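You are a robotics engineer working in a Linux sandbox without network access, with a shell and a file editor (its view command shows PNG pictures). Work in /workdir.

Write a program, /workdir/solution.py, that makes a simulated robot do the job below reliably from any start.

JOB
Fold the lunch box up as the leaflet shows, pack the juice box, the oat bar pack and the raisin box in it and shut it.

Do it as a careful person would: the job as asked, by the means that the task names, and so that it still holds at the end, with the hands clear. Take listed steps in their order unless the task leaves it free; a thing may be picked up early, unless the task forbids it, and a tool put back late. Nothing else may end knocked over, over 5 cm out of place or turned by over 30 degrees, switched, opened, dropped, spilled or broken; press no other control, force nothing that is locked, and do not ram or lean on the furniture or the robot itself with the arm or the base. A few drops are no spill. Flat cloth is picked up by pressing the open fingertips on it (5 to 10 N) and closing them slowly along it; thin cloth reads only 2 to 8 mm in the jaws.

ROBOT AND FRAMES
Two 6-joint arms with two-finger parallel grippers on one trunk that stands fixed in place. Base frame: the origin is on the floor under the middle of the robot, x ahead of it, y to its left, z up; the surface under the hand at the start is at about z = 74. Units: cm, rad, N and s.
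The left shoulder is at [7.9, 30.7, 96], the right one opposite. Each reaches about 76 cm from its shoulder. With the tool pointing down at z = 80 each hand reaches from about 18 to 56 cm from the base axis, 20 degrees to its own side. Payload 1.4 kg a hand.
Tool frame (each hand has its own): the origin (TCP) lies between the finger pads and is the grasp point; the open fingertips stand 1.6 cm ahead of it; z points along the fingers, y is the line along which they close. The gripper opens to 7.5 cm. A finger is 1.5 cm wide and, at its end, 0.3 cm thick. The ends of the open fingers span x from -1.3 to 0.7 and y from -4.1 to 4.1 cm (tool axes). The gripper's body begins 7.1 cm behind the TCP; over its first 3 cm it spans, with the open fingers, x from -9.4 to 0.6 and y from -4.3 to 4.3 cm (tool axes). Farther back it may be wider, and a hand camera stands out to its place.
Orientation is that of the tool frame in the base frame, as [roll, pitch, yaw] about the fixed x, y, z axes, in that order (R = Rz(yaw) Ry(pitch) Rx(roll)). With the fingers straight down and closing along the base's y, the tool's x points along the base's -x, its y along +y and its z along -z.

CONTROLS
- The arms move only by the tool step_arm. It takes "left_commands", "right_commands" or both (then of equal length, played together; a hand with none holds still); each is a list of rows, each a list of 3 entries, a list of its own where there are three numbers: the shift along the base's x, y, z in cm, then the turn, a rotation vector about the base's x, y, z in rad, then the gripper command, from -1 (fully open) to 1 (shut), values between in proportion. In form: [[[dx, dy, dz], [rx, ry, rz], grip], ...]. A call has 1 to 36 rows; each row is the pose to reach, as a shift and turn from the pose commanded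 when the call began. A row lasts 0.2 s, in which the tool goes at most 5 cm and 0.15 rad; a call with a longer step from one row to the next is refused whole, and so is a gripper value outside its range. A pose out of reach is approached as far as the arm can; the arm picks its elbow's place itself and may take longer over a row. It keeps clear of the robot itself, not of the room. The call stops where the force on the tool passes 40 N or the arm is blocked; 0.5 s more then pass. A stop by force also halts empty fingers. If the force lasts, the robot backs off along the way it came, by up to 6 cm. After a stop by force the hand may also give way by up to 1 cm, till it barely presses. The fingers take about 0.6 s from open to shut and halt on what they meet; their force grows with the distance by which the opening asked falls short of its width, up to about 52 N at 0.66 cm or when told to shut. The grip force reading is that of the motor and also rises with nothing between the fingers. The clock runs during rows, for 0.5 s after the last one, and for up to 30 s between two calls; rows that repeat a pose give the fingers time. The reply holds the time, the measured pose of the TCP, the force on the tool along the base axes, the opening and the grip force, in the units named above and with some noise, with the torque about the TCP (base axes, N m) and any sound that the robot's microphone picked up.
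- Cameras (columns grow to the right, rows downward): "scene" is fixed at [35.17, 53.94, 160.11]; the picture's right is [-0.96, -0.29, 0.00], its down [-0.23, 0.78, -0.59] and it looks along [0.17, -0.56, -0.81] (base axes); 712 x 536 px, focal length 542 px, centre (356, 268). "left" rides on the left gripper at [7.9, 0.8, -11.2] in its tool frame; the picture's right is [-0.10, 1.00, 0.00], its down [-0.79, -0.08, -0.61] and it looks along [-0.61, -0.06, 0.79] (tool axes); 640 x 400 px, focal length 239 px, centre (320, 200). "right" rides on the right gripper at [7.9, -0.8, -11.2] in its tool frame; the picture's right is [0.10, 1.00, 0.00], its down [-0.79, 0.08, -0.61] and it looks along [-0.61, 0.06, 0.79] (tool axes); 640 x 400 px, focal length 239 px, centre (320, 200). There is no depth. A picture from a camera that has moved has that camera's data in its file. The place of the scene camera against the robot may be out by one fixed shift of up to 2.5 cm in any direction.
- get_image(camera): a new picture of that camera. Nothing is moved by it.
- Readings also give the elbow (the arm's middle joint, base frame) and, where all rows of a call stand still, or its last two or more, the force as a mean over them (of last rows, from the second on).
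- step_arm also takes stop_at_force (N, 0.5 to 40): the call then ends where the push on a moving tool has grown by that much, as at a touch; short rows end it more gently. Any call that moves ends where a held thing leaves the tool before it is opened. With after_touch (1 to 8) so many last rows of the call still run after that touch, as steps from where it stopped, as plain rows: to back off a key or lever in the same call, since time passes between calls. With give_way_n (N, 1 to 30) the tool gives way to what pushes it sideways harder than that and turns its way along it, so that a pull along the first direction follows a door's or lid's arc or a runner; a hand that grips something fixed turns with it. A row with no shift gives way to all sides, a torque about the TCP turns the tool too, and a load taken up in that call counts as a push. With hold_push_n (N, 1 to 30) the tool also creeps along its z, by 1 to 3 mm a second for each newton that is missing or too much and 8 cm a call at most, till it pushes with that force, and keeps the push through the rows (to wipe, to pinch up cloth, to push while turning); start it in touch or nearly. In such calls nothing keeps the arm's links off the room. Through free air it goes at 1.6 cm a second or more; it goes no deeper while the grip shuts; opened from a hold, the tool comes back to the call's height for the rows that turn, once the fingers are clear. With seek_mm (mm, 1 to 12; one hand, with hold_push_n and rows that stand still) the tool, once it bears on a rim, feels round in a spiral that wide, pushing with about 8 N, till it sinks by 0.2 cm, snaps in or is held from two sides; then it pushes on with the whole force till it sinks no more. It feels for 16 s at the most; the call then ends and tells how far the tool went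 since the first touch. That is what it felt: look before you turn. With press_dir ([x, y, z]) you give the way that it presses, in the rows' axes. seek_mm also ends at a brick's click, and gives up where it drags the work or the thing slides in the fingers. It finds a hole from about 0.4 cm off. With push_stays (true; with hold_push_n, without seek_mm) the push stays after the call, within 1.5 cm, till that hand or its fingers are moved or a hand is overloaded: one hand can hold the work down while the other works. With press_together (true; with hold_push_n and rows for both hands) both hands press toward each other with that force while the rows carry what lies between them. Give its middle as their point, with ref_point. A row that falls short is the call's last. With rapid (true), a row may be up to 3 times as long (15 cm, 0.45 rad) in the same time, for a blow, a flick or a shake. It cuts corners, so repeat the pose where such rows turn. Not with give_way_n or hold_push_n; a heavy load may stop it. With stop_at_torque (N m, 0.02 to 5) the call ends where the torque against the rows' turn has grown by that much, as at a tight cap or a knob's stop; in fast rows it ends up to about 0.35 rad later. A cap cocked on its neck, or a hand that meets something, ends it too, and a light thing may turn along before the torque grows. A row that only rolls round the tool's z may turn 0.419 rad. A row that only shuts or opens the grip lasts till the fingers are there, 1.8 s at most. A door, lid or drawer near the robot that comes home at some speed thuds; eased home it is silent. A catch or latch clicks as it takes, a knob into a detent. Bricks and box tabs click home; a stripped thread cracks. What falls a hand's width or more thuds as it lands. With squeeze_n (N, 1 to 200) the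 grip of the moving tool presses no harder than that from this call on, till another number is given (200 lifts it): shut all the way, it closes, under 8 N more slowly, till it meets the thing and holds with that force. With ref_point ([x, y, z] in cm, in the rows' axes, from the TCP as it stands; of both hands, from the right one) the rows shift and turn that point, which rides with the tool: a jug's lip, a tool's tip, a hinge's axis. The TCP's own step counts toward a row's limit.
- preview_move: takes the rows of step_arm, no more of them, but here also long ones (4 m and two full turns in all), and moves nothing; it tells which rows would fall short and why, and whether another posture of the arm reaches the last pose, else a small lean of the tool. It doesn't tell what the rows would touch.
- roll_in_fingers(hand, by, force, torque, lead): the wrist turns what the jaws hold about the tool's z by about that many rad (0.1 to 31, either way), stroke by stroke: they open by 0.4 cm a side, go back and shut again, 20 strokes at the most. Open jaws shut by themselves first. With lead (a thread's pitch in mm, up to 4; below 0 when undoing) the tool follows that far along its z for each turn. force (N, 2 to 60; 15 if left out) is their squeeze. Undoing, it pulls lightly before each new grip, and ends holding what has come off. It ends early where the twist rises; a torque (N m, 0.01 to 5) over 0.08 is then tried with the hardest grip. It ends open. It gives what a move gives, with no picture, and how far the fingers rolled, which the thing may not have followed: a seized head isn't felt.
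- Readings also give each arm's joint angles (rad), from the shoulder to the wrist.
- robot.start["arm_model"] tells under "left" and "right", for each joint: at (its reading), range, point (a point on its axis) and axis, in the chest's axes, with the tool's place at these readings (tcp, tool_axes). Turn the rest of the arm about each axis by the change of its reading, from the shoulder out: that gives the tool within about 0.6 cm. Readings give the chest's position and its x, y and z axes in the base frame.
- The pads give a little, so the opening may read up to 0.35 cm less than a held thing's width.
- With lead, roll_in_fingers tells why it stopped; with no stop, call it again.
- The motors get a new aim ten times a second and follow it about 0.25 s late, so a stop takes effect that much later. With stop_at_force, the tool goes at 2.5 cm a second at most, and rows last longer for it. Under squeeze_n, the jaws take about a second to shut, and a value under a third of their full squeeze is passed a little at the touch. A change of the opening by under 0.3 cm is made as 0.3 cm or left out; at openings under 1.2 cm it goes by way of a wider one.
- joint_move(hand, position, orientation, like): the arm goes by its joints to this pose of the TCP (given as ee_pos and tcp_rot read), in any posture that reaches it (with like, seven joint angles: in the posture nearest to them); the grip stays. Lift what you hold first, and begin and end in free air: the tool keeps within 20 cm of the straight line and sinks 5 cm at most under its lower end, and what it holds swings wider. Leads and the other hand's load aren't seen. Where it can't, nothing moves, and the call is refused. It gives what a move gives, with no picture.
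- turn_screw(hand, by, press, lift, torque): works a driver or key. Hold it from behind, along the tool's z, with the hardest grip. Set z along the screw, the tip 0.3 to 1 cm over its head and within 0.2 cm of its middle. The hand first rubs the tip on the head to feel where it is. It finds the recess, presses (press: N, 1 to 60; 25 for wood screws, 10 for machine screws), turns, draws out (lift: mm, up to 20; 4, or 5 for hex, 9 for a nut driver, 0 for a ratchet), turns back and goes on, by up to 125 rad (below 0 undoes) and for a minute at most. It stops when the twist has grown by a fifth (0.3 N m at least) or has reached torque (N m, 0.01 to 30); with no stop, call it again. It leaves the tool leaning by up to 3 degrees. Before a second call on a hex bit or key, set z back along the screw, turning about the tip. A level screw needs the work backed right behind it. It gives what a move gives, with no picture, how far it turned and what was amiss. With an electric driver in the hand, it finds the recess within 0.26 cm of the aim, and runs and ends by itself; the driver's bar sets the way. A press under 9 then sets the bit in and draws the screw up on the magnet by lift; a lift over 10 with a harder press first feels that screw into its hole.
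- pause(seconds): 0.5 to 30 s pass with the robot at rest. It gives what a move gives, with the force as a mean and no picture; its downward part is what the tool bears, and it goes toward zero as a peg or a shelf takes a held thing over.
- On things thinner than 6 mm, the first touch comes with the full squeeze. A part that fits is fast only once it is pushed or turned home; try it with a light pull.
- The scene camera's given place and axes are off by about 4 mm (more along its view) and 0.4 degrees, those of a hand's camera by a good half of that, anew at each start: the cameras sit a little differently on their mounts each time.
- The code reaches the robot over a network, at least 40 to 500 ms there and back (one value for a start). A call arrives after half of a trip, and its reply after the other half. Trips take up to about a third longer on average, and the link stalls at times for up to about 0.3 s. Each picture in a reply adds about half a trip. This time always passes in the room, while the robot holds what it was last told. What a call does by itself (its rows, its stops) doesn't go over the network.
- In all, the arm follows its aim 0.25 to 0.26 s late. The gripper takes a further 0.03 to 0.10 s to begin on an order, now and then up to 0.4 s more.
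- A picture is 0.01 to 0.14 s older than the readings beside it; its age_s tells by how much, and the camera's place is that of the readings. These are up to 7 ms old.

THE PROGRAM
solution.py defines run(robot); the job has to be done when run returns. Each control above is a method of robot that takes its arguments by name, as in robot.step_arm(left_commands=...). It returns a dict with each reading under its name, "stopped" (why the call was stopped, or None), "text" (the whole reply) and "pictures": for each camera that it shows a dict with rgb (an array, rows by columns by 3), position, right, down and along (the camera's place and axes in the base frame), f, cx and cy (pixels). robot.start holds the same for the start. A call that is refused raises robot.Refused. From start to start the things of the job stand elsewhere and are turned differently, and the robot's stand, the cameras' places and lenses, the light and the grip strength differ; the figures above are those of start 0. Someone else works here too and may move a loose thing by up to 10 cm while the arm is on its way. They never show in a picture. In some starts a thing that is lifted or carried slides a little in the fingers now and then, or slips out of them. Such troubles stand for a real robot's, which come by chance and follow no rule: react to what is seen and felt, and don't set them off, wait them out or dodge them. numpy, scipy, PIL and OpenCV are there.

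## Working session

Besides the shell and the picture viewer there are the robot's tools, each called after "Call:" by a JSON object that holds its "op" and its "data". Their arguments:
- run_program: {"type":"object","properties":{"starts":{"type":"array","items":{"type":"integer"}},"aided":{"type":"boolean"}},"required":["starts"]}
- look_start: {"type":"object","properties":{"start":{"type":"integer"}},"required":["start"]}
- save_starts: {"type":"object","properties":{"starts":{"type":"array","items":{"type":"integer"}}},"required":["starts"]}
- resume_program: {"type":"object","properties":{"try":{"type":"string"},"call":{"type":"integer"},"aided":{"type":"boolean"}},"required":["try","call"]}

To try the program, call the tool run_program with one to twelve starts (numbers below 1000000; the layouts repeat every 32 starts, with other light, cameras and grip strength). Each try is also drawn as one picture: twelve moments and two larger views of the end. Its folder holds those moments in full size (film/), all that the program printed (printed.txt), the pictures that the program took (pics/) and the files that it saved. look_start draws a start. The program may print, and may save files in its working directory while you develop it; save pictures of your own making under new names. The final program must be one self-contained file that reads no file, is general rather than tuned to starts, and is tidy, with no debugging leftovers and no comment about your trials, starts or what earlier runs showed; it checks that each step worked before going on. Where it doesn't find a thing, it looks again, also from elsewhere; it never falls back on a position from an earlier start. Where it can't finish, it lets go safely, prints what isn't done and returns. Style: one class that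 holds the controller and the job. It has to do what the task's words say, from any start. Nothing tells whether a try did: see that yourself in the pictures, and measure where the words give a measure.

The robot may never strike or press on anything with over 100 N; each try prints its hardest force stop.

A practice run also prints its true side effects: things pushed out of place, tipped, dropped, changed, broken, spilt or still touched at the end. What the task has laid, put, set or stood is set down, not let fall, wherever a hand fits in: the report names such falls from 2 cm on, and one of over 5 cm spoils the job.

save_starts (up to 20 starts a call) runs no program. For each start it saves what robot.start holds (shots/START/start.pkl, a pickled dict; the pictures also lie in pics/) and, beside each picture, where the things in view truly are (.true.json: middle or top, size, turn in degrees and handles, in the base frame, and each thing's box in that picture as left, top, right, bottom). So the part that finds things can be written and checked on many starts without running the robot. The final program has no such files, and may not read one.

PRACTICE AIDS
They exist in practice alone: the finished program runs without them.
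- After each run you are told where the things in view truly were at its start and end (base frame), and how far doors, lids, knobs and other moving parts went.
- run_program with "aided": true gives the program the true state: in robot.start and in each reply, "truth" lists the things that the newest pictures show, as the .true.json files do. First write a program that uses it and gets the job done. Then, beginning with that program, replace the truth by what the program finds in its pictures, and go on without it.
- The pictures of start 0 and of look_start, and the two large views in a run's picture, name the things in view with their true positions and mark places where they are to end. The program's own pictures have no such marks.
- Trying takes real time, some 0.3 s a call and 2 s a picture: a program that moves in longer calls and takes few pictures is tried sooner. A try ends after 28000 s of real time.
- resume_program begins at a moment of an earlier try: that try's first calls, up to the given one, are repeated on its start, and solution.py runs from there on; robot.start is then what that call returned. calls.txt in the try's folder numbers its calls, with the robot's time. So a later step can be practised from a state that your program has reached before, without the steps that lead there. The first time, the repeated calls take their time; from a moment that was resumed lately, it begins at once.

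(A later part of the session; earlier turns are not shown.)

```bash
cd /workdir; ls; ls src dev runs | head -120
```

```text
__pycache__
dev
mk
mont
pics
runs
shots
solution.py
src
start0
dev:
arms.py
body.py
body2.py
cal.pkl
coll.py
e1.py
e2.py
e3.py
e4.py
e5.py
f1.py
f2.py
f3.py
f4.py
f5.py
f6.py
f7.py
f8.py
geo0.py
kin.py
lib0.py
off.py
opt.py
opt2.py
poses.pkl
scenes0.png
scenes1.png
scenes2.png
scenes3.png
showfit.py
span.py
stiff.py
t1.py
t10.py
t11.py
t12.py
t13.py
t2.py
t3.py
t4.py
t5.py
t6.py
t7.py
t8.py
top.py
v.png
vis.py

runs:
003_start6
004_start6
005_start6
006_start17
007_start17
008_start17
009_start17
010_start6
011_start6
012_start22
012_start6
013_start22
014_start22
015_start22
016_start22
017_start22
018_start22
019_start22
020_start22
021_start22
022_start22
023_start22
024_start22
025_start22
026_start22
027_start22
028_start22
029_start22
030_start22
031_start22
032_start22
033_start22
034_start22
035_start22
036_start22
037_start22
038_start22
039_start22
040_start22
041_start22
042_start22
043_start22
044_start22
045_start22
046_start22
047_start22
048_start22
049_start22
050_start22
051_start22
052_start22

src:
a_geom.py
b_vis.py
c_core.py
d_job.py
e_fold.py
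z_dev.py
```

```bash
cd /workdir; cat src/a_geom.py src/c_core.py
```

```text
"""Fold the lunch box, pack the three snacks in it and shut it.

Lengths are in cm. The box frame has its origin in the middle of the box's floor,
u across the blank, v towards the lid and w up. The hands' readings are off by
several degrees, so one Kalman filter estimates the arms' errors, the box's place
and its crease angles from pictures, and all moves are given in true coordinates.
"""
import re
from collections import namedtuple
from functools import partial
from itertools import product

import cv2
import numpy as np
from scipy.spatial.distance import cdist
from scipy.spatial.transform import Rotation

TABLE = 74.0
UP = np.array([0.0, 0.0, 1.0])
HANDS = ("left", "right")

# ---------------------------------------------------------------- arms

SIGN = {"left": 1, "right": -1}
OTHER = {"left": "right", "right": "left"}
JOINT_LOW = np.array([-2.583, -1.536, 0.035, -1.536, 0.035, -2.059])
JOINT_HIGH = np.array([3.019, 2.059, 3.054, 1.536, 3.107, 2.059])
STIFFNESS = np.array([8000, 8000, 8000, 1000, 1000, 1000])  # N cm / rad
FRICTION_LAG = np.radians([0.2, 0.3, 0.2, 0.18, 0.2, 0.2])
UPPER_ARM, FOREARM, FOREARM_BEND = 26.4, np.hypot(24.5, 6.0), np.arctan2(6.0, 24.5)
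FLANGE = np.array([[0.0, 0, 1], [0, 1, 0], [-1, 0, 0]])
TIP = np.array([-0.1, 0.0, 1.6])  # the end of the fingers in the tool frame
OPEN = 7.5
MOST_GIVE = 12.5  # an arm that trails its command by much more counts as blocked
SLIDE_PRESS = 5.0
UNDERCUT = 6.0
MIDDLE = 5.5  # v of the middle of the flat blank

NO_PUSH = np.zeros(3)

# Where the tip is to be, the tool's axes, the opening asked for and the force that the tip exerts.
# The tip is the point of the hand that lies at `offset` (tool frame) from the middle of the fingers' ends.
Aim = namedtuple("Aim", "tip axes opening push offset", defaults=(0.0, NO_PUSH, np.zeros(3)))
ACROSS = np.array([0.0, 1.0, 0.0])  # the line along which the fingers close


def raised(aim, height):
    return aim._replace(tip=aim.tip + height * UP)


def turn(axis, angle):
    c, s = np.cos(angle), np.sin(angle)
    i, j = (axis + 1) % 3, (axis + 2) % 3
    matrix = np.eye(3)
    matrix[i, i], matrix[i, j], matrix[j, i], matrix[j, j] = c, -s, s, c
    return matrix


def matrix_of(rotvec):
    return Rotation.from_rotvec(rotvec).as_matrix()


def rotvec_of(matrix):
    return Rotation.from_matrix(matrix).as_rotvec()


def heading(degrees):
    return np.array([np.cos(np.radians(degrees)), np.sin(np.radians(degrees)), 0.0])


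def bearing(vector):
    return np.degrees(np.arctan2(vector[1], vector[0]))


def wrap(degrees, period=360):
    return (degrees + period / 2) % period - period / 2


def shoulder(hand):
    return np.array([6.0, 30.0 * SIGN[hand], 96.0])


def leaning(towards, lean):
    return matrix_of(np.cross(heading(towards), UP) * np.radians(lean))


def tool_axes(facing, towards=0.0, lean=0.0):
    """The hand's camera looks along the bearing `facing`; the fingers point down, leaning `towards`."""
    return leaning(towards, lean) @ turn(2, np.radians(facing)) @ np.diag([-1.0, 1, -1])


def chain(hand, q):
    """The places of the shoulder, the elbow, the two wrist joints and the TCP, and the tool's axes."""
    s = SIGN[hand]
    axes = turn(2, -s * q[0])
    places = [shoulder(hand) + 2 * axes[:, 0]]
    for angle, link in ((q[1], (0, 0, UPPER_ARM)), (q[2] - np.pi / 2, (24.5, 0, 6)), (q[3], (7.4, 0, 0))):
        axes = axes @ turn(1, angle)
        places.append(places[-1] + axes @ link)
    axes = axes @ turn(2, s * (q[4] - np.pi / 2)) @ turn(0, -s * q[5])
    return places + [places[-1] + axes @ (16.63, 0, -4.4)], axes @ FLANGE


def forward(hand, q):
    places, axes = chain(hand, q)
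    return places[-1], axes


def fingertip(place, axes, offset=0.0):
    return place + axes @ (TIP + offset)


def tcp_of(aim):
    return aim.tip - fingertip(0, aim.axes, aim.offset)


def inverse(hand, place, axes):
    """The joint angles for a pose of the TCP, and how many cm of reach are to spare."""
    s = SIGN[hand]
    wrist = place - axes @ (4.4, 0, 16.63) - shoulder(hand)
    swing = np.arctan2(wrist[1], wrist[0])
    local = turn(2, -swing) @ axes @ FLANGE.T
    pitch, yaw = np.arctan2(-local[2, 0], local[0, 0]), np.arcsin(np.clip(local[1, 0], -1, 1))
    rest = (turn(1, pitch) @ turn(2, yaw)).T @ local
    out, up = np.hypot(*wrist[:2]) - 2 - 7.4 * np.cos(pitch), wrist[2] + 7.4 * np.sin(pitch)
    spare = UPPER_ARM + FOREARM - np.hypot(out, up)
    span = UPPER_ARM + FOREARM - max(spare, 0.05)
    lift = np.arccos(np.clip((UPPER_ARM**2 + span**2 - FOREARM**2) / (2 * UPPER_ARM * span), -1, 1))
    elbow = np.arccos(np.clip((UPPER_ARM**2 + FOREARM**2 - span**2) / (2 * UPPER_ARM * FOREARM), -1, 1))
    q1, q2 = np.pi / 2 - np.arctan2(up, out) - lift, np.pi - elbow + FOREARM_BEND
    roll = np.arctan2(rest[2, 1], rest[1, 1])
    return np.array([-s * swing, q1, q2, pitch - q1 - q2 + np.pi / 2, np.pi / 2 + s * yaw, -s * roll]), spare


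def clear_of_trunk(hand, place, axes):
    """Whether the hand and its camera keep off the shoulder and the plate that it stands on."""
    camera, body, wrist = place + np.array([(8.2, 0, -12), (-4.4, 0, -8), (-4.4, 0, -16.6)]) @ axes.T
    from_plate = [np.linalg.norm(np.maximum(0, (p[0] - 17, abs(p[1]) - 42.6, abs(p[2] - 82.1) - 4.6))) for p in (camera, body, place)]
    from_shoulder = np.linalg.norm(camera - shoulder(hand)), np.linalg.norm((wrist - shoulder(hand))[:2])
    return (np.r_[from_plate, from_shoulder] > (2.4, 7.7, 2.4, 10.2, 14.8)).all()


# The gripper as spheres (x, y, z, radius in the tool frame); a finger's y counts from its pad.
FINGER = np.array([(x, 0.6 * r, 1.6 - h, r) for h, flare, r in ((0.4, -0.6, 0.4), (2, -2.3, 0.5), (4, -4.2, 0.8), (6, -8.4, 1.2)) for x in np.linspace(0, flare, 1 + int(h))])
PALM = np.array(
    [(x, y, -8, 1.6) for x in (-8, -4.4, -1) for y in (-3, 0, 3)] + [(-4.4, 0, z, 3.3) for z in (-11.5, -14.5)] + [(x, 0, -12, 1.6) for x in (1, 3.5, 6, 8.2)]
)


def spheres(hand, aim):
    """The hand and the forearm as spheres; those of the arm include the margin that the robot keeps."""
    gripper = np.vstack([PALM] + [(FINGER + (0, aim.opening / 2, 0, 0)) * (1, s, 1, 1) for s in (-1, 1)])
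    gripper[:, :3] = gripper[:, :3] @ aim.axes.T + tcp_of(aim)
    _, elbow, bend, wrist, _ = chain(hand, inverse(hand, tcp_of(aim), aim.axes)[0])[0]
    across = np.cross(wrist - bend, np.cross(UP, wrist - shoulder(hand)))
    motor = wrist + np.outer((-3, 0, 3.6), across / np.linalg.norm(across))
    return np.vstack([gripper, np.c_[np.vstack([motor, np.linspace(elbow, bend, 7)]), np.full(10, 5.5)]])


def gap_between(a, b):
    return (cdist(a[:, :3], b[:, :3]) - a[:, 3:] - b[:, 3]).min()


def behind(balls, points, eye):
    """Which points are hidden from `eye` by one of the spheres."""
    balls = balls[np.linalg.norm(balls[:, :3] - eye, axis=1) > balls[:, 3] + 4]
    rays, centres = points - eye, balls[:, :3] - eye
    part = np.clip(rays @ centres.T / (rays**2).sum(1)[:, None], 0, 1)
    return (np.linalg.norm(part[..., None] * rays[:, None] - centres, axis=2) < balls[:, 3] + 0.2).any(1)


def jacobian(function, x, step=1e-4):
    at = function(x)
    return np.array([(function(x + d) - at) / step for d in np.eye(len(x)) * step]).T


# ---------------------------------------------------------------- the blank

Panel = namedtuple("Panel", "parent hinge outward outline")
PANELS = []


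def add_panel(parent, hinge, outward, outline, su=1, sv=1):
    flip = np.array([su, sv], float)
    PANELS.append(Panel(parent, hinge * flip, outward * flip, outline * flip))
    return len(PANELS) - 1


def symmetric(*half):
    return list(half) + [(-u, v) for u, v in half[::-1]]


FLOOR = add_panel(None, (0, 0), (0, 1), symmetric((8.6, -6.7), (8.6, 6.7)))
SIDE = {s: add_panel(FLOOR, (8.6, 0), (1, 0), [(8.6, -6.47), (14.8, -6.47), (14.8, 6.47), (8.6, 6.47)], s) for s in (-1, 1)}
EAR = {
    (s, t): add_panel(SIDE[s], (0, 6.47), (0, 1), [(8.8, 6.47), (14.68, 6.47), (14.68, 10.45), (13.7, 12.4), (8.8, 12.4)], s, t)
    for s in (-1, 1)
    for t in (-1, 1)
}
FRONT = add_panel(FLOOR, (0, -6.7), (0, -1), symmetric((8.6, -12.92), (8.6, -6.7)))
RIM = add_panel(FRONT, (0, -12.92), (0, -1), symmetric((8.4, -13.39), (8.4, -12.92)))
INNER = add_panel(RIM, (0, -13.39), (0, -1), symmetric((8.14, -19.52), (8.38, -13.39)))
BACK = add_panel(FLOOR, (0, 6.7), (0, 1), symmetric((8.6, 6.7), (8.6, 12.91)))
LID = add_panel(BACK, (0, 12.91), (0, 1), symmetric((8.25, 12.91), (8.25, 25.61)))
WING_OUTLINE = [(8.25, 13.3), (9.4, 13.6), (11.01, 15), (12.48, 17), (13.77, 19.7), (13.77, 23.2), (8.25, 25.3)]
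WING = {s: add_panel(LID, (8.25, 0), (1, 0), WING_OUTLINE, s) for s in (-1, 1)}
FLAP = add_panel(LID, (0, 25.61), (0, 1), symmetric((7.88, 25.61), (6.65, 31.2)))


def panel_frames(angles):
    """For each panel the turn and shift that carry it from the flat blank to its folded place."""
    turns, shifts = np.tile(np.eye(3), (len(PANELS), 1, 1)), np.tile([0, 0, 0.08], (len(PANELS), 1))
    for i, (parent, hinge, (a, b), _) in enumerate(PANELS[1:], 1):
        cross, angle, hinge = np.array([[0, 0, -a], [0, 0, -b], [a, b, 0]]), np.radians(angles[i]), np.append(hinge, 0)
        fold = np.eye(3) + np.sin(angle) * cross + (1 - np.cos(angle)) * cross @ cross
        turns[i], shifts[i] = turns[parent] @ fold, shifts[parent] + turns[parent] @ (hinge - fold @ hinge)
    return turns, shifts


def sample_outlines(spacing=0.6):
    """Points on the panels' edges (panel, is a crease, u, v, along, inward), and each panel's bounding lines."""
    samples, bounds = [], []
    for i, panel in enumerate(PANELS):
        lines = []
        for a, b in zip(panel.outline, np.roll(panel.outline, -1, 0)):
            length = np.linalg.norm(b - a)
            along = (b - a) / length
            inward = np.array([-along[1], along[0]])
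            inward *= np.sign(inward @ (panel.outline.mean(0) - a))
            lines.append([*inward, -inward @ a])
            creases = [k for k, p in enumerate(PANELS) if k and i in (k, p.parent) and np.abs((np.array([a, b]) - p.hinge) @ p.outward).max() < 0.01]
            count = max(1, int(length / spacing))
            if creases in ([], [i]):
                samples += [[i, len(creases), *(a + (b - a) * (k + 0.5) / count), *along, *inward] for k in range(count)]
        bounds.append(np.array(lines))
    samples += [[FLOOR, 0, s * u, -6.25, 1, 0, 0, 0] for s in (-1, 1) for u in np.arange(3.2, 6.4, 0.4)]  # the tabs' slots
    return np.array(samples), bounds


SAMPLES, PANEL_BOUNDS = sample_outlines()
SAMPLE_PANEL = SAMPLES[:, 0].astype(int)


def folded_samples(angles):
    turns, shifts = panel_frames(angles)
    plane = turns[SAMPLE_PANEL][:, :, :2]
    return np.einsum("nij,nj->ni", plane, SAMPLES[:, 2:4]) + shifts[SAMPLE_PANEL], np.einsum("nij,nj->ni", plane, SAMPLES[:, 4:6])


def in_sight(angles, points, eye):
    """Which samples show as an edge from `eye`: not on a flat crease and not behind another panel."""
    shown = (SAMPLES[:, 1] == 0) | (np.abs(angles[SAMPLE_PANEL]) > 30)
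    distance = np.linalg.norm(points - eye, axis=1)
    for i, (axes, shift, bounds) in enumerate(zip(*panel_frames(angles), PANEL_BOUNDS)):
        e, p = (eye - shift) @ axes, (points - shift) @ axes
        part = e[2] / (e[2] - p[:, 2] + 1e-9)
        hit = e[:2] + part[:, None] * (p[:, :2] - e[:2])
        inside = (hit @ bounds[:, :2].T + bounds[:, 2]).min(1) > -0.03
        shown &= ~(inside & (part > 0) & ((1 - part) * distance > 0.35) & (SAMPLE_PANEL != i))
    return shown


def gap_to_card(balls, angles):
    """The least distance from spheres (box frame) to the panels that stand off the table."""
    gaps = [np.inf]
    for axes, shift, bounds, panel in zip(*panel_frames(angles), PANEL_BOUNDS, PANELS):
        if (panel.outline @ axes[2, :2] + shift[2]).max() > 1:
            p = (balls[:, :3] - shift) @ axes
            beyond = np.maximum(0, -(p[:, :2] @ bounds[:, :2].T + bounds[:, 2]).min(1))
            gaps.append((np.hypot(beyond, p[:, 2]) - balls[:, 3]).min())
    return min(gaps)


# ---------------------------------------------------------------- the filter's state

SPREADS = []


def add_state(*spreads):
    SPREADS.extend(spreads)
    return np.arange(len(SPREADS) - len(spreads), len(SPREADS))


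BOX = add_state(2.0, 2.0, 4.0)  # x, y and the turn in degrees
CREASES = add_state(*[0.3] * len(PANELS))  # degrees
OFFSETS = {h: add_state(*np.radians([0.5, 0.7, 0.7, 3.5, 1.5, 2.5])) for h in HANDS}  # true joints less their readings
SHIFT = {h: add_state(0.4, 0.3, 0.6) for h in HANDS}
LOCAL = {h: add_state(0.007, 0.007, 0.007, 0.15, 0.15, 0.15) for h in HANDS}  # what holds only near one posture
MOUNT = {h: add_state(0.004, 0.004, 0.004, 0.2, 0.2, 0.2) for h in HANDS}  # a camera's turn and shift
MOUNT["scene"] = add_state(0.006, 0.006, 0.006, 1.2, 1.2, 1.2)
SPREADS = np.array(SPREADS)


class Failed(Exception):
    """A step could not be done."""


class LunchBoxJob:
    carrying = False

    def __init__(self, robot):
        self.robot = robot
        self.reading = robot.start
        self.state, self.cov = np.zeros(len(SPREADS)), np.diag(SPREADS**2)
        self.aim, self.sent, self.joints, self.lag, self.camera_in_tool, self.pictured_at = {}, {}, {}, {}, {}, {}
        self.gains = {camera: white_balance(picture["rgb"]) for camera, picture in robot.start["pictures"].items()}
        for hand in HANDS:
            self.take_over(hand, OPEN)
            place, axes = self.sent[hand]
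            view = self.view_of(robot.start["pictures"][hand])
            self.camera_in_tool[hand] = (view.eye - place) @ axes, axes.T @ view.axes
            self.pictured_at[hand] = self.joints[hand]

    # ------------------------------------------------------------ moving

    def true_pose(self, hand, joints, state):
        place, axes = forward(hand, joints + state[OFFSETS[hand]])
        return place + self.hand_shift(hand, state), matrix_of(state[LOCAL[hand][:3]]) @ axes

    @staticmethod
    def hand_shift(hand, state):
        """A wrist offset barely moves the TCP with the arm straight ahead, hence the term in x."""
        return state[SHIFT[hand]] + state[LOCAL[hand][3:]] + (27 * state[OFFSETS[hand][3]], 0, -0.45)

    def joints_for(self, hand, aim):
        place = tcp_of(aim) - self.hand_shift(hand, self.state)
        joints, spare = inverse(hand, place, matrix_of(-self.state[LOCAL[hand][:3]]) @ aim.axes)
        return joints - self.state[OFFSETS[hand]], spare

    def can_reach(self, hand, aim):
        joints, spare = self.joints_for(hand, aim)
        in_range = (joints > JOINT_LOW + 0.04).all() and (joints < JOINT_HIGH - 0.04).all()
        return spare > 1.0 and in_range and clear_of_trunk(hand, *forward(hand, joints))

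    def read_pose(self, hand):
        return np.array(self.reading[hand + "_ee_pos"]), Rotation.from_euler("xyz", self.reading[hand + "_tcp_rot"]).as_matrix()

    def where(self, hand, offset=0.0):
        """Where the tip truly is, and the tool's axes."""
        place, axes = self.true_pose(hand, inverse(hand, *self.read_pose(hand))[0], self.state)
        return fingertip(place, axes, offset), axes

    def take_over(self, hand, opening):
        """Go on from where the hand has come to rest."""
        self.sent[hand] = self.read_pose(hand)
        self.joints[hand], self.lag[hand] = inverse(hand, *self.sent[hand])[0], np.zeros(6)
        self.aim[hand] = Aim(*self.where(hand), opening)

    def between(self, hand, start, end, count):
        """Aims on the straight line to `end`; the tool turns as the joints would turn it."""
        a, b = (inverse(hand, tcp_of(aim), aim.axes)[0] for aim in (start, end))
        aims = []
        for part in np.arange(1, count) / count:
            mixed = Aim(*(p + (q - p) * part for p, q in zip(start, end)))
            aims.append(mixed._replace(axes=forward(hand, a + (b - a) * part)[1]))
        return aims + [end]

    def rows_needed(self, hand, start, end, speed):
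        axes = [start.axes] + [aim.axes for aim in self.between(hand, start, end, 4)]
        swing = 4 * max(np.linalg.norm(rotvec_of(b @ a.T)) for a, b in zip(axes, axes[1:]))
        needs = np.linalg.norm(tcp_of(end) - tcp_of(start)) / speed, swing / 0.12, abs(end.opening - start.opening) / 2.5, np.linalg.norm(end.push - start.push) / (3 * min(speed, 2))
        return max(1, int(np.ceil(max(needs))))

    def command_for(self, hand, aim):
        """The pose to send: past the aim by the joints' friction, and by their give under the wanted push."""
        joints = self.joints_for(hand, aim)[0]
        self.lag[hand] = np.clip(self.lag[hand] + joints - self.joints[hand], -FRICTION_LAG, FRICTION_LAG)
        self.joints[hand] = joints
        if aim.push.any():
            slope = jacobian(lambda q: fingertip(*forward(hand, q), aim.offset), joints)
            give = aim.push @ slope / STIFFNESS
            joints = joints + give * min(1, MOST_GIVE / np.linalg.norm(slope @ give))
        return forward(hand, np.clip(joints + self.lag[hand], JOINT_LOW, JOINT_HIGH))

    def move(self, paths, speed=3.5, rest=0, **options):
        """Take each hand through its list of aims, the hands in step, at `speed` cm a row."""
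        aims = {hand: [self.aim[hand]] for hand in paths}
        for k in range(max(map(len, paths.values()))):
            ends = {hand: path[min(k, len(path) - 1)] for hand, path in paths.items()}
            count = max(self.rows_needed(hand, aims[hand][-1], end, speed) for hand, end in ends.items())
            for hand, end in ends.items():
                aims[hand] += self.between(hand, aims[hand][-1], end, count)
        rows = [dict(zip(aims, row)) for row in zip(*aims.values())][1:]
        rows = [{hand: (*self.command_for(hand, aim), aim) for hand, aim in row.items()} for row in rows + rows[-1:] * rest]
        while rows:
            rows = self.short_steps(rows)
            rows = rows[self.send(rows[:36], options) :]

    def short_steps(self, rows):
        """The rows of poses, with more put in wherever a step is longer than the robot allows."""
        result, last = [], self.sent
        for row in rows:
            steps = {h: (row[h][0] - last[h][0], rotvec_of(row[h][1] @ last[h][1].T)) for h in row}
            count = int(max(max(np.linalg.norm(shift) / 4.9, np.linalg.norm(spin) / 0.148) for shift, spin in steps.values())) + 1
            for part in np.arange(1, count + 1) / count:
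                result.append({h: (last[h][0] + part * shift, matrix_of(part * spin) @ last[h][1], row[h][2]) for h, (shift, spin) in steps.items()})
            last = row
        return result

    def send(self, rows, options):
        """Play the rows and tell how many were done. Card that springs from between the fingers is no reason to stop."""
        calls = {}
        for hand in rows[0]:
            origin, origin_axes = self.sent[hand]
            calls[hand + "_commands"] = [
                [(place - origin).tolist(), rotvec_of(axes @ origin_axes.T).tolist(), float(1 - 2 * aim.opening / OPEN)]
                for place, axes, aim in (row[hand] for row in rows)
            ]
        self.reading = self.robot.step_arm(**calls, **options)
        trouble = self.reading["stopped"] or next((key for key in self.reading if "out of reach" in key), "")
        row = re.search(r"row (\d+)", trouble)
        done = min(len(rows), int(row.group(1))) if row else len(rows)
        for hand, (place, axes, aim) in rows[done - 1].items():
            self.sent[hand], self.aim[hand] = (place, axes), aim
            if trouble:
                self.take_over(hand, aim.opening)
        if trouble and (self.carrying or "left the tool" not in trouble):
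            raise Failed(trouble)
        return done

    def wait(self, seconds):
        for part in np.diff(np.r_[np.arange(0, seconds, 30), seconds]):
            self.reading = self.robot.pause(seconds=float(max(part, 0.5)))

    def route(self, hand, end, height):
        """The aims that take a hand up to `height` above the table, across and down to `end`."""
        start = self.aim[hand]._replace(push=NO_PUSH)
        over = [aim._replace(tip=np.append(aim.tip[:2], max(aim.tip[2], TABLE + height)), push=NO_PUSH) for aim in (start, end)]
        return [start, *over, end]

    # ------------------------------------------------------------ the box's frame

    @property
    def angles(self):
        return self.state[CREASES]

    def at(self, u, v, w=0.0):
        x, y, yaw = self.state[BOX]
        return turn(2, np.radians(yaw)) @ (u, v, w) + (x, y, TABLE)

    def in_box_frame(self, point):
        return (point - self.at(0, 0)) @ turn(2, np.radians(self.state[BOX[2]]))

    def balls(self, hand, aim):
        balls = spheres(hand, aim)
        return np.c_[self.in_box_frame(balls[:, :3]), balls[:, 3]]

    def pose(self, hand, spot, facing, towards=0.0, lean=0.0, opening=0.0, push=NO_PUSH):
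        """An aim given in the box's frame."""
        yaw = self.state[BOX[2]]
        return self.within_reach(hand, Aim(self.at(*spot), tool_axes(facing + yaw, towards + yaw, lean), opening, turn(2, np.radians(yaw)) @ push))

    def within_reach(self, hand, aim):
        """The aim, with the fingers leaning as far as the arm needs to get there: outward, or off the trunk."""
        for lean, towards in product(range(0, 70, 2), (bearing(aim.tip - shoulder(hand)), 180)):
            leant = aim._replace(axes=leaning(towards, lean) @ aim.axes)
            if self.can_reach(hand, leant):
                return leant
        raise Failed(f"the {hand} hand cannot reach {aim.tip.round(1)}")

    def travel(self, hand, end, height=9, **options):
        """Bring a hand to `end` by the way that keeps clearest of the other arm and the card."""
        other, routes = self.balls(OTHER[hand], self.aim[OTHER[hand]]), []
        for rise, aside in product((0, -4, 4, 9), (0, 8)):
            start, up, over, _ = self.route(hand, end, height + rise)
            routes.append([start, up, over._replace(tip=over.tip + (0, aside * SIGN[hand], 0)), end])

        def room(route):
            aims = [aim for a, b in zip(route[1:], route[2:]) for aim in self.between(hand, a, b, 8)]
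            if not all(self.can_reach(hand, aim) for aim in aims):
                return -np.inf
            balls = np.vstack([self.balls(hand, aim) for aim in aims])
            return min(gap_between(balls, other), gap_to_card(balls, self.angles) + 2.5, 3.5)

        self.move({hand: max(routes, key=room)}, **options)

    # ------------------------------------------------------------ looking

    @staticmethod
    def view_of(picture):
        axes = np.array([picture["right"], picture["down"], picture["along"]], float).T
        u, _, vt = np.linalg.svd(axes)
        return View(picture["rgb"], np.array(picture["position"], float), u @ vt, picture["f"], np.array([picture["cx"], picture["cy"]]) - 0.5)

    def picture(self, camera):
        """A new picture, with its camera where the readings put it."""
        view = self.view_of(self.robot.get_image(camera=camera)["pictures"][camera])
        view = view._replace(rgb=view.rgb * self.gains[camera])
        if camera in HANDS:
            joints = self.joints_behind(camera, view)
            kept = np.exp(-np.linalg.norm(joints - self.pictured_at[camera]) / 0.7)
            self.pictured_at[camera], local = joints, LOCAL[camera]
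            self.state[local] *= kept
            self.cov[local] *= kept
            self.cov[:, local] *= kept
            self.cov[local, local] += (1 - kept**2) * SPREADS[local] ** 2
        return view

    def joints_behind(self, hand, view):
        eye, axes = self.camera_in_tool[hand]
        tool = view.axes @ axes.T
        return inverse(hand, view.eye - tool @ eye, tool)[0]

    def corrected(self, camera, view, state):
        """The view with its camera where it truly is."""
        mount = state[MOUNT[camera]]
        if camera == "scene":
            return view._replace(eye=view.eye + mount[3:], axes=matrix_of(mount[:3]) @ view.axes)
        eye, axes = self.camera_in_tool[camera]
        place, tool = self.true_pose(camera, self.joints_behind(camera, view), state)
        return view._replace(eye=place + tool @ (eye + mount[3:]), axes=tool @ matrix_of(mount[:3]) @ axes)

    def seen_from_box(self, camera, view, state):
        view, box = self.corrected(camera, view, state), turn(2, np.radians(state[BOX[2]]))
        return view._replace(eye=(view.eye - (*state[BOX[:2]], TABLE)) @ box, axes=box.T @ view.axes)

    def absorb(self, slope, change, information):
        """Update the filter from the fitted `change` of quantities that depend on the state by `slope`."""
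        cov = slope @ self.cov @ slope.T
        gain = self.cov @ slope.T @ np.linalg.inv(cov)
        self.state += gain @ change
        self.cov -= gain @ (cov - np.linalg.inv(np.linalg.inv(cov) + information)) @ gain.T
        self.cov = (self.cov + self.cov.T) / 2

    def expect(self, index, value, spread):
        """Forget what is known of some entries of the state in favour of a guess."""
        self.state[index] = value
        self.cov[index], self.cov[:, index] = 0, 0
        self.cov[index, index] = np.square(spread)

    def loosen(self, shift, spin):
        """The box may have slid by about `shift` cm and `spin` degrees."""
        self.cov[BOX, BOX] += np.square([shift, shift, spin])

    def fit_view(self, camera, view):
        """The fit of the box to a picture, how its unknowns depend on the state, and how well it matches (0 to 1)."""
        seen = self.seen_from_box(camera, view, self.state)

        def unknowns(state):
            other = self.seen_from_box(camera, view, state)
            return np.r_[rotvec_of(other.axes @ seen.axes.T), other.eye, state[CREASES]]

        slope = jacobian(unknowns, self.state)
        cov = slope @ self.cov @ slope.T
        fit = fit_box(seen, self.angles, cov, np.vstack([self.balls(hand, self.aim[hand])[:-10] for hand in HANDS]))
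        if fit is None or fit.change @ np.linalg.solve(cov, fit.change) > 45:
            return None, None, 0.0
        return fit, slope, fit.matched.sum() / max(fit.expected.sum(), 50)

    def measure(self, camera, view):
        """Update the filter from a picture. If the box isn't where it was, search round there for it."""
        fit, slope, match = self.fit_view(camera, view)
        if match < 0.75:
            state, cov = self.state.copy(), self.cov.copy()
            grid = [state[i] + np.arange(-span, span + 1, step) for i, span, step in zip(BOX, (14, 14, 44), (2, 2, 4))]
            self.expect(BOX, search_box(self.corrected(camera, view, state), self.angles, *grid)[0], (1.5, 1.5, 3.5))
            anew = self.fit_view(camera, view)
            if anew[2] > max(match + 0.1, 0.65):
                fit, slope, match = anew
            else:
                self.state, self.cov = state, cov
        if match < 0.6:
            return None
        self.absorb(slope, fit.change, fit.information)
        return fit

    def look(self, camera):
        return self.measure(camera, self.picture(camera))

    def find_fingertips(self, hand, views):
        """Calibrate a hand camera's mount on the tips of the open fingers, dark in all of `views`."""
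        brightest = np.max([view.rgb.mean(2) for view in views], 0)
        eye, axes = self.camera_in_tool[hand]

        def tips(state):
            mount = state[MOUNT[hand]]
            view = views[0]._replace(eye=eye + mount[3:], axes=matrix_of(mount[:3]) @ axes)
            return project(view, np.array([[0.53, -3.97, 1.6], [0.53, 3.97, 1.6]])).ravel()

        found = []
        for column, row in np.rint(tips(self.state)).astype(int).reshape(2, 2):
            window = brightest[row - 16 : row + 24, column - 16 : column + 17]
            dark = window < (np.percentile(window, 5) + np.median(window)) / 2
            top = np.argmax(dark.sum(1) >= 2)
            found += [column - 16 + np.nonzero(dark[top : top + 4])[1].mean(), row - 16 + top]
        miss, slope = found - tips(self.state), jacobian(tips, self.state)
        if np.abs(miss).max() < 15:
            cov = slope @ self.cov @ slope.T
            self.absorb(slope, cov @ np.linalg.solve(cov + 0.5 * np.eye(4), miss), 2 * np.eye(4))
```

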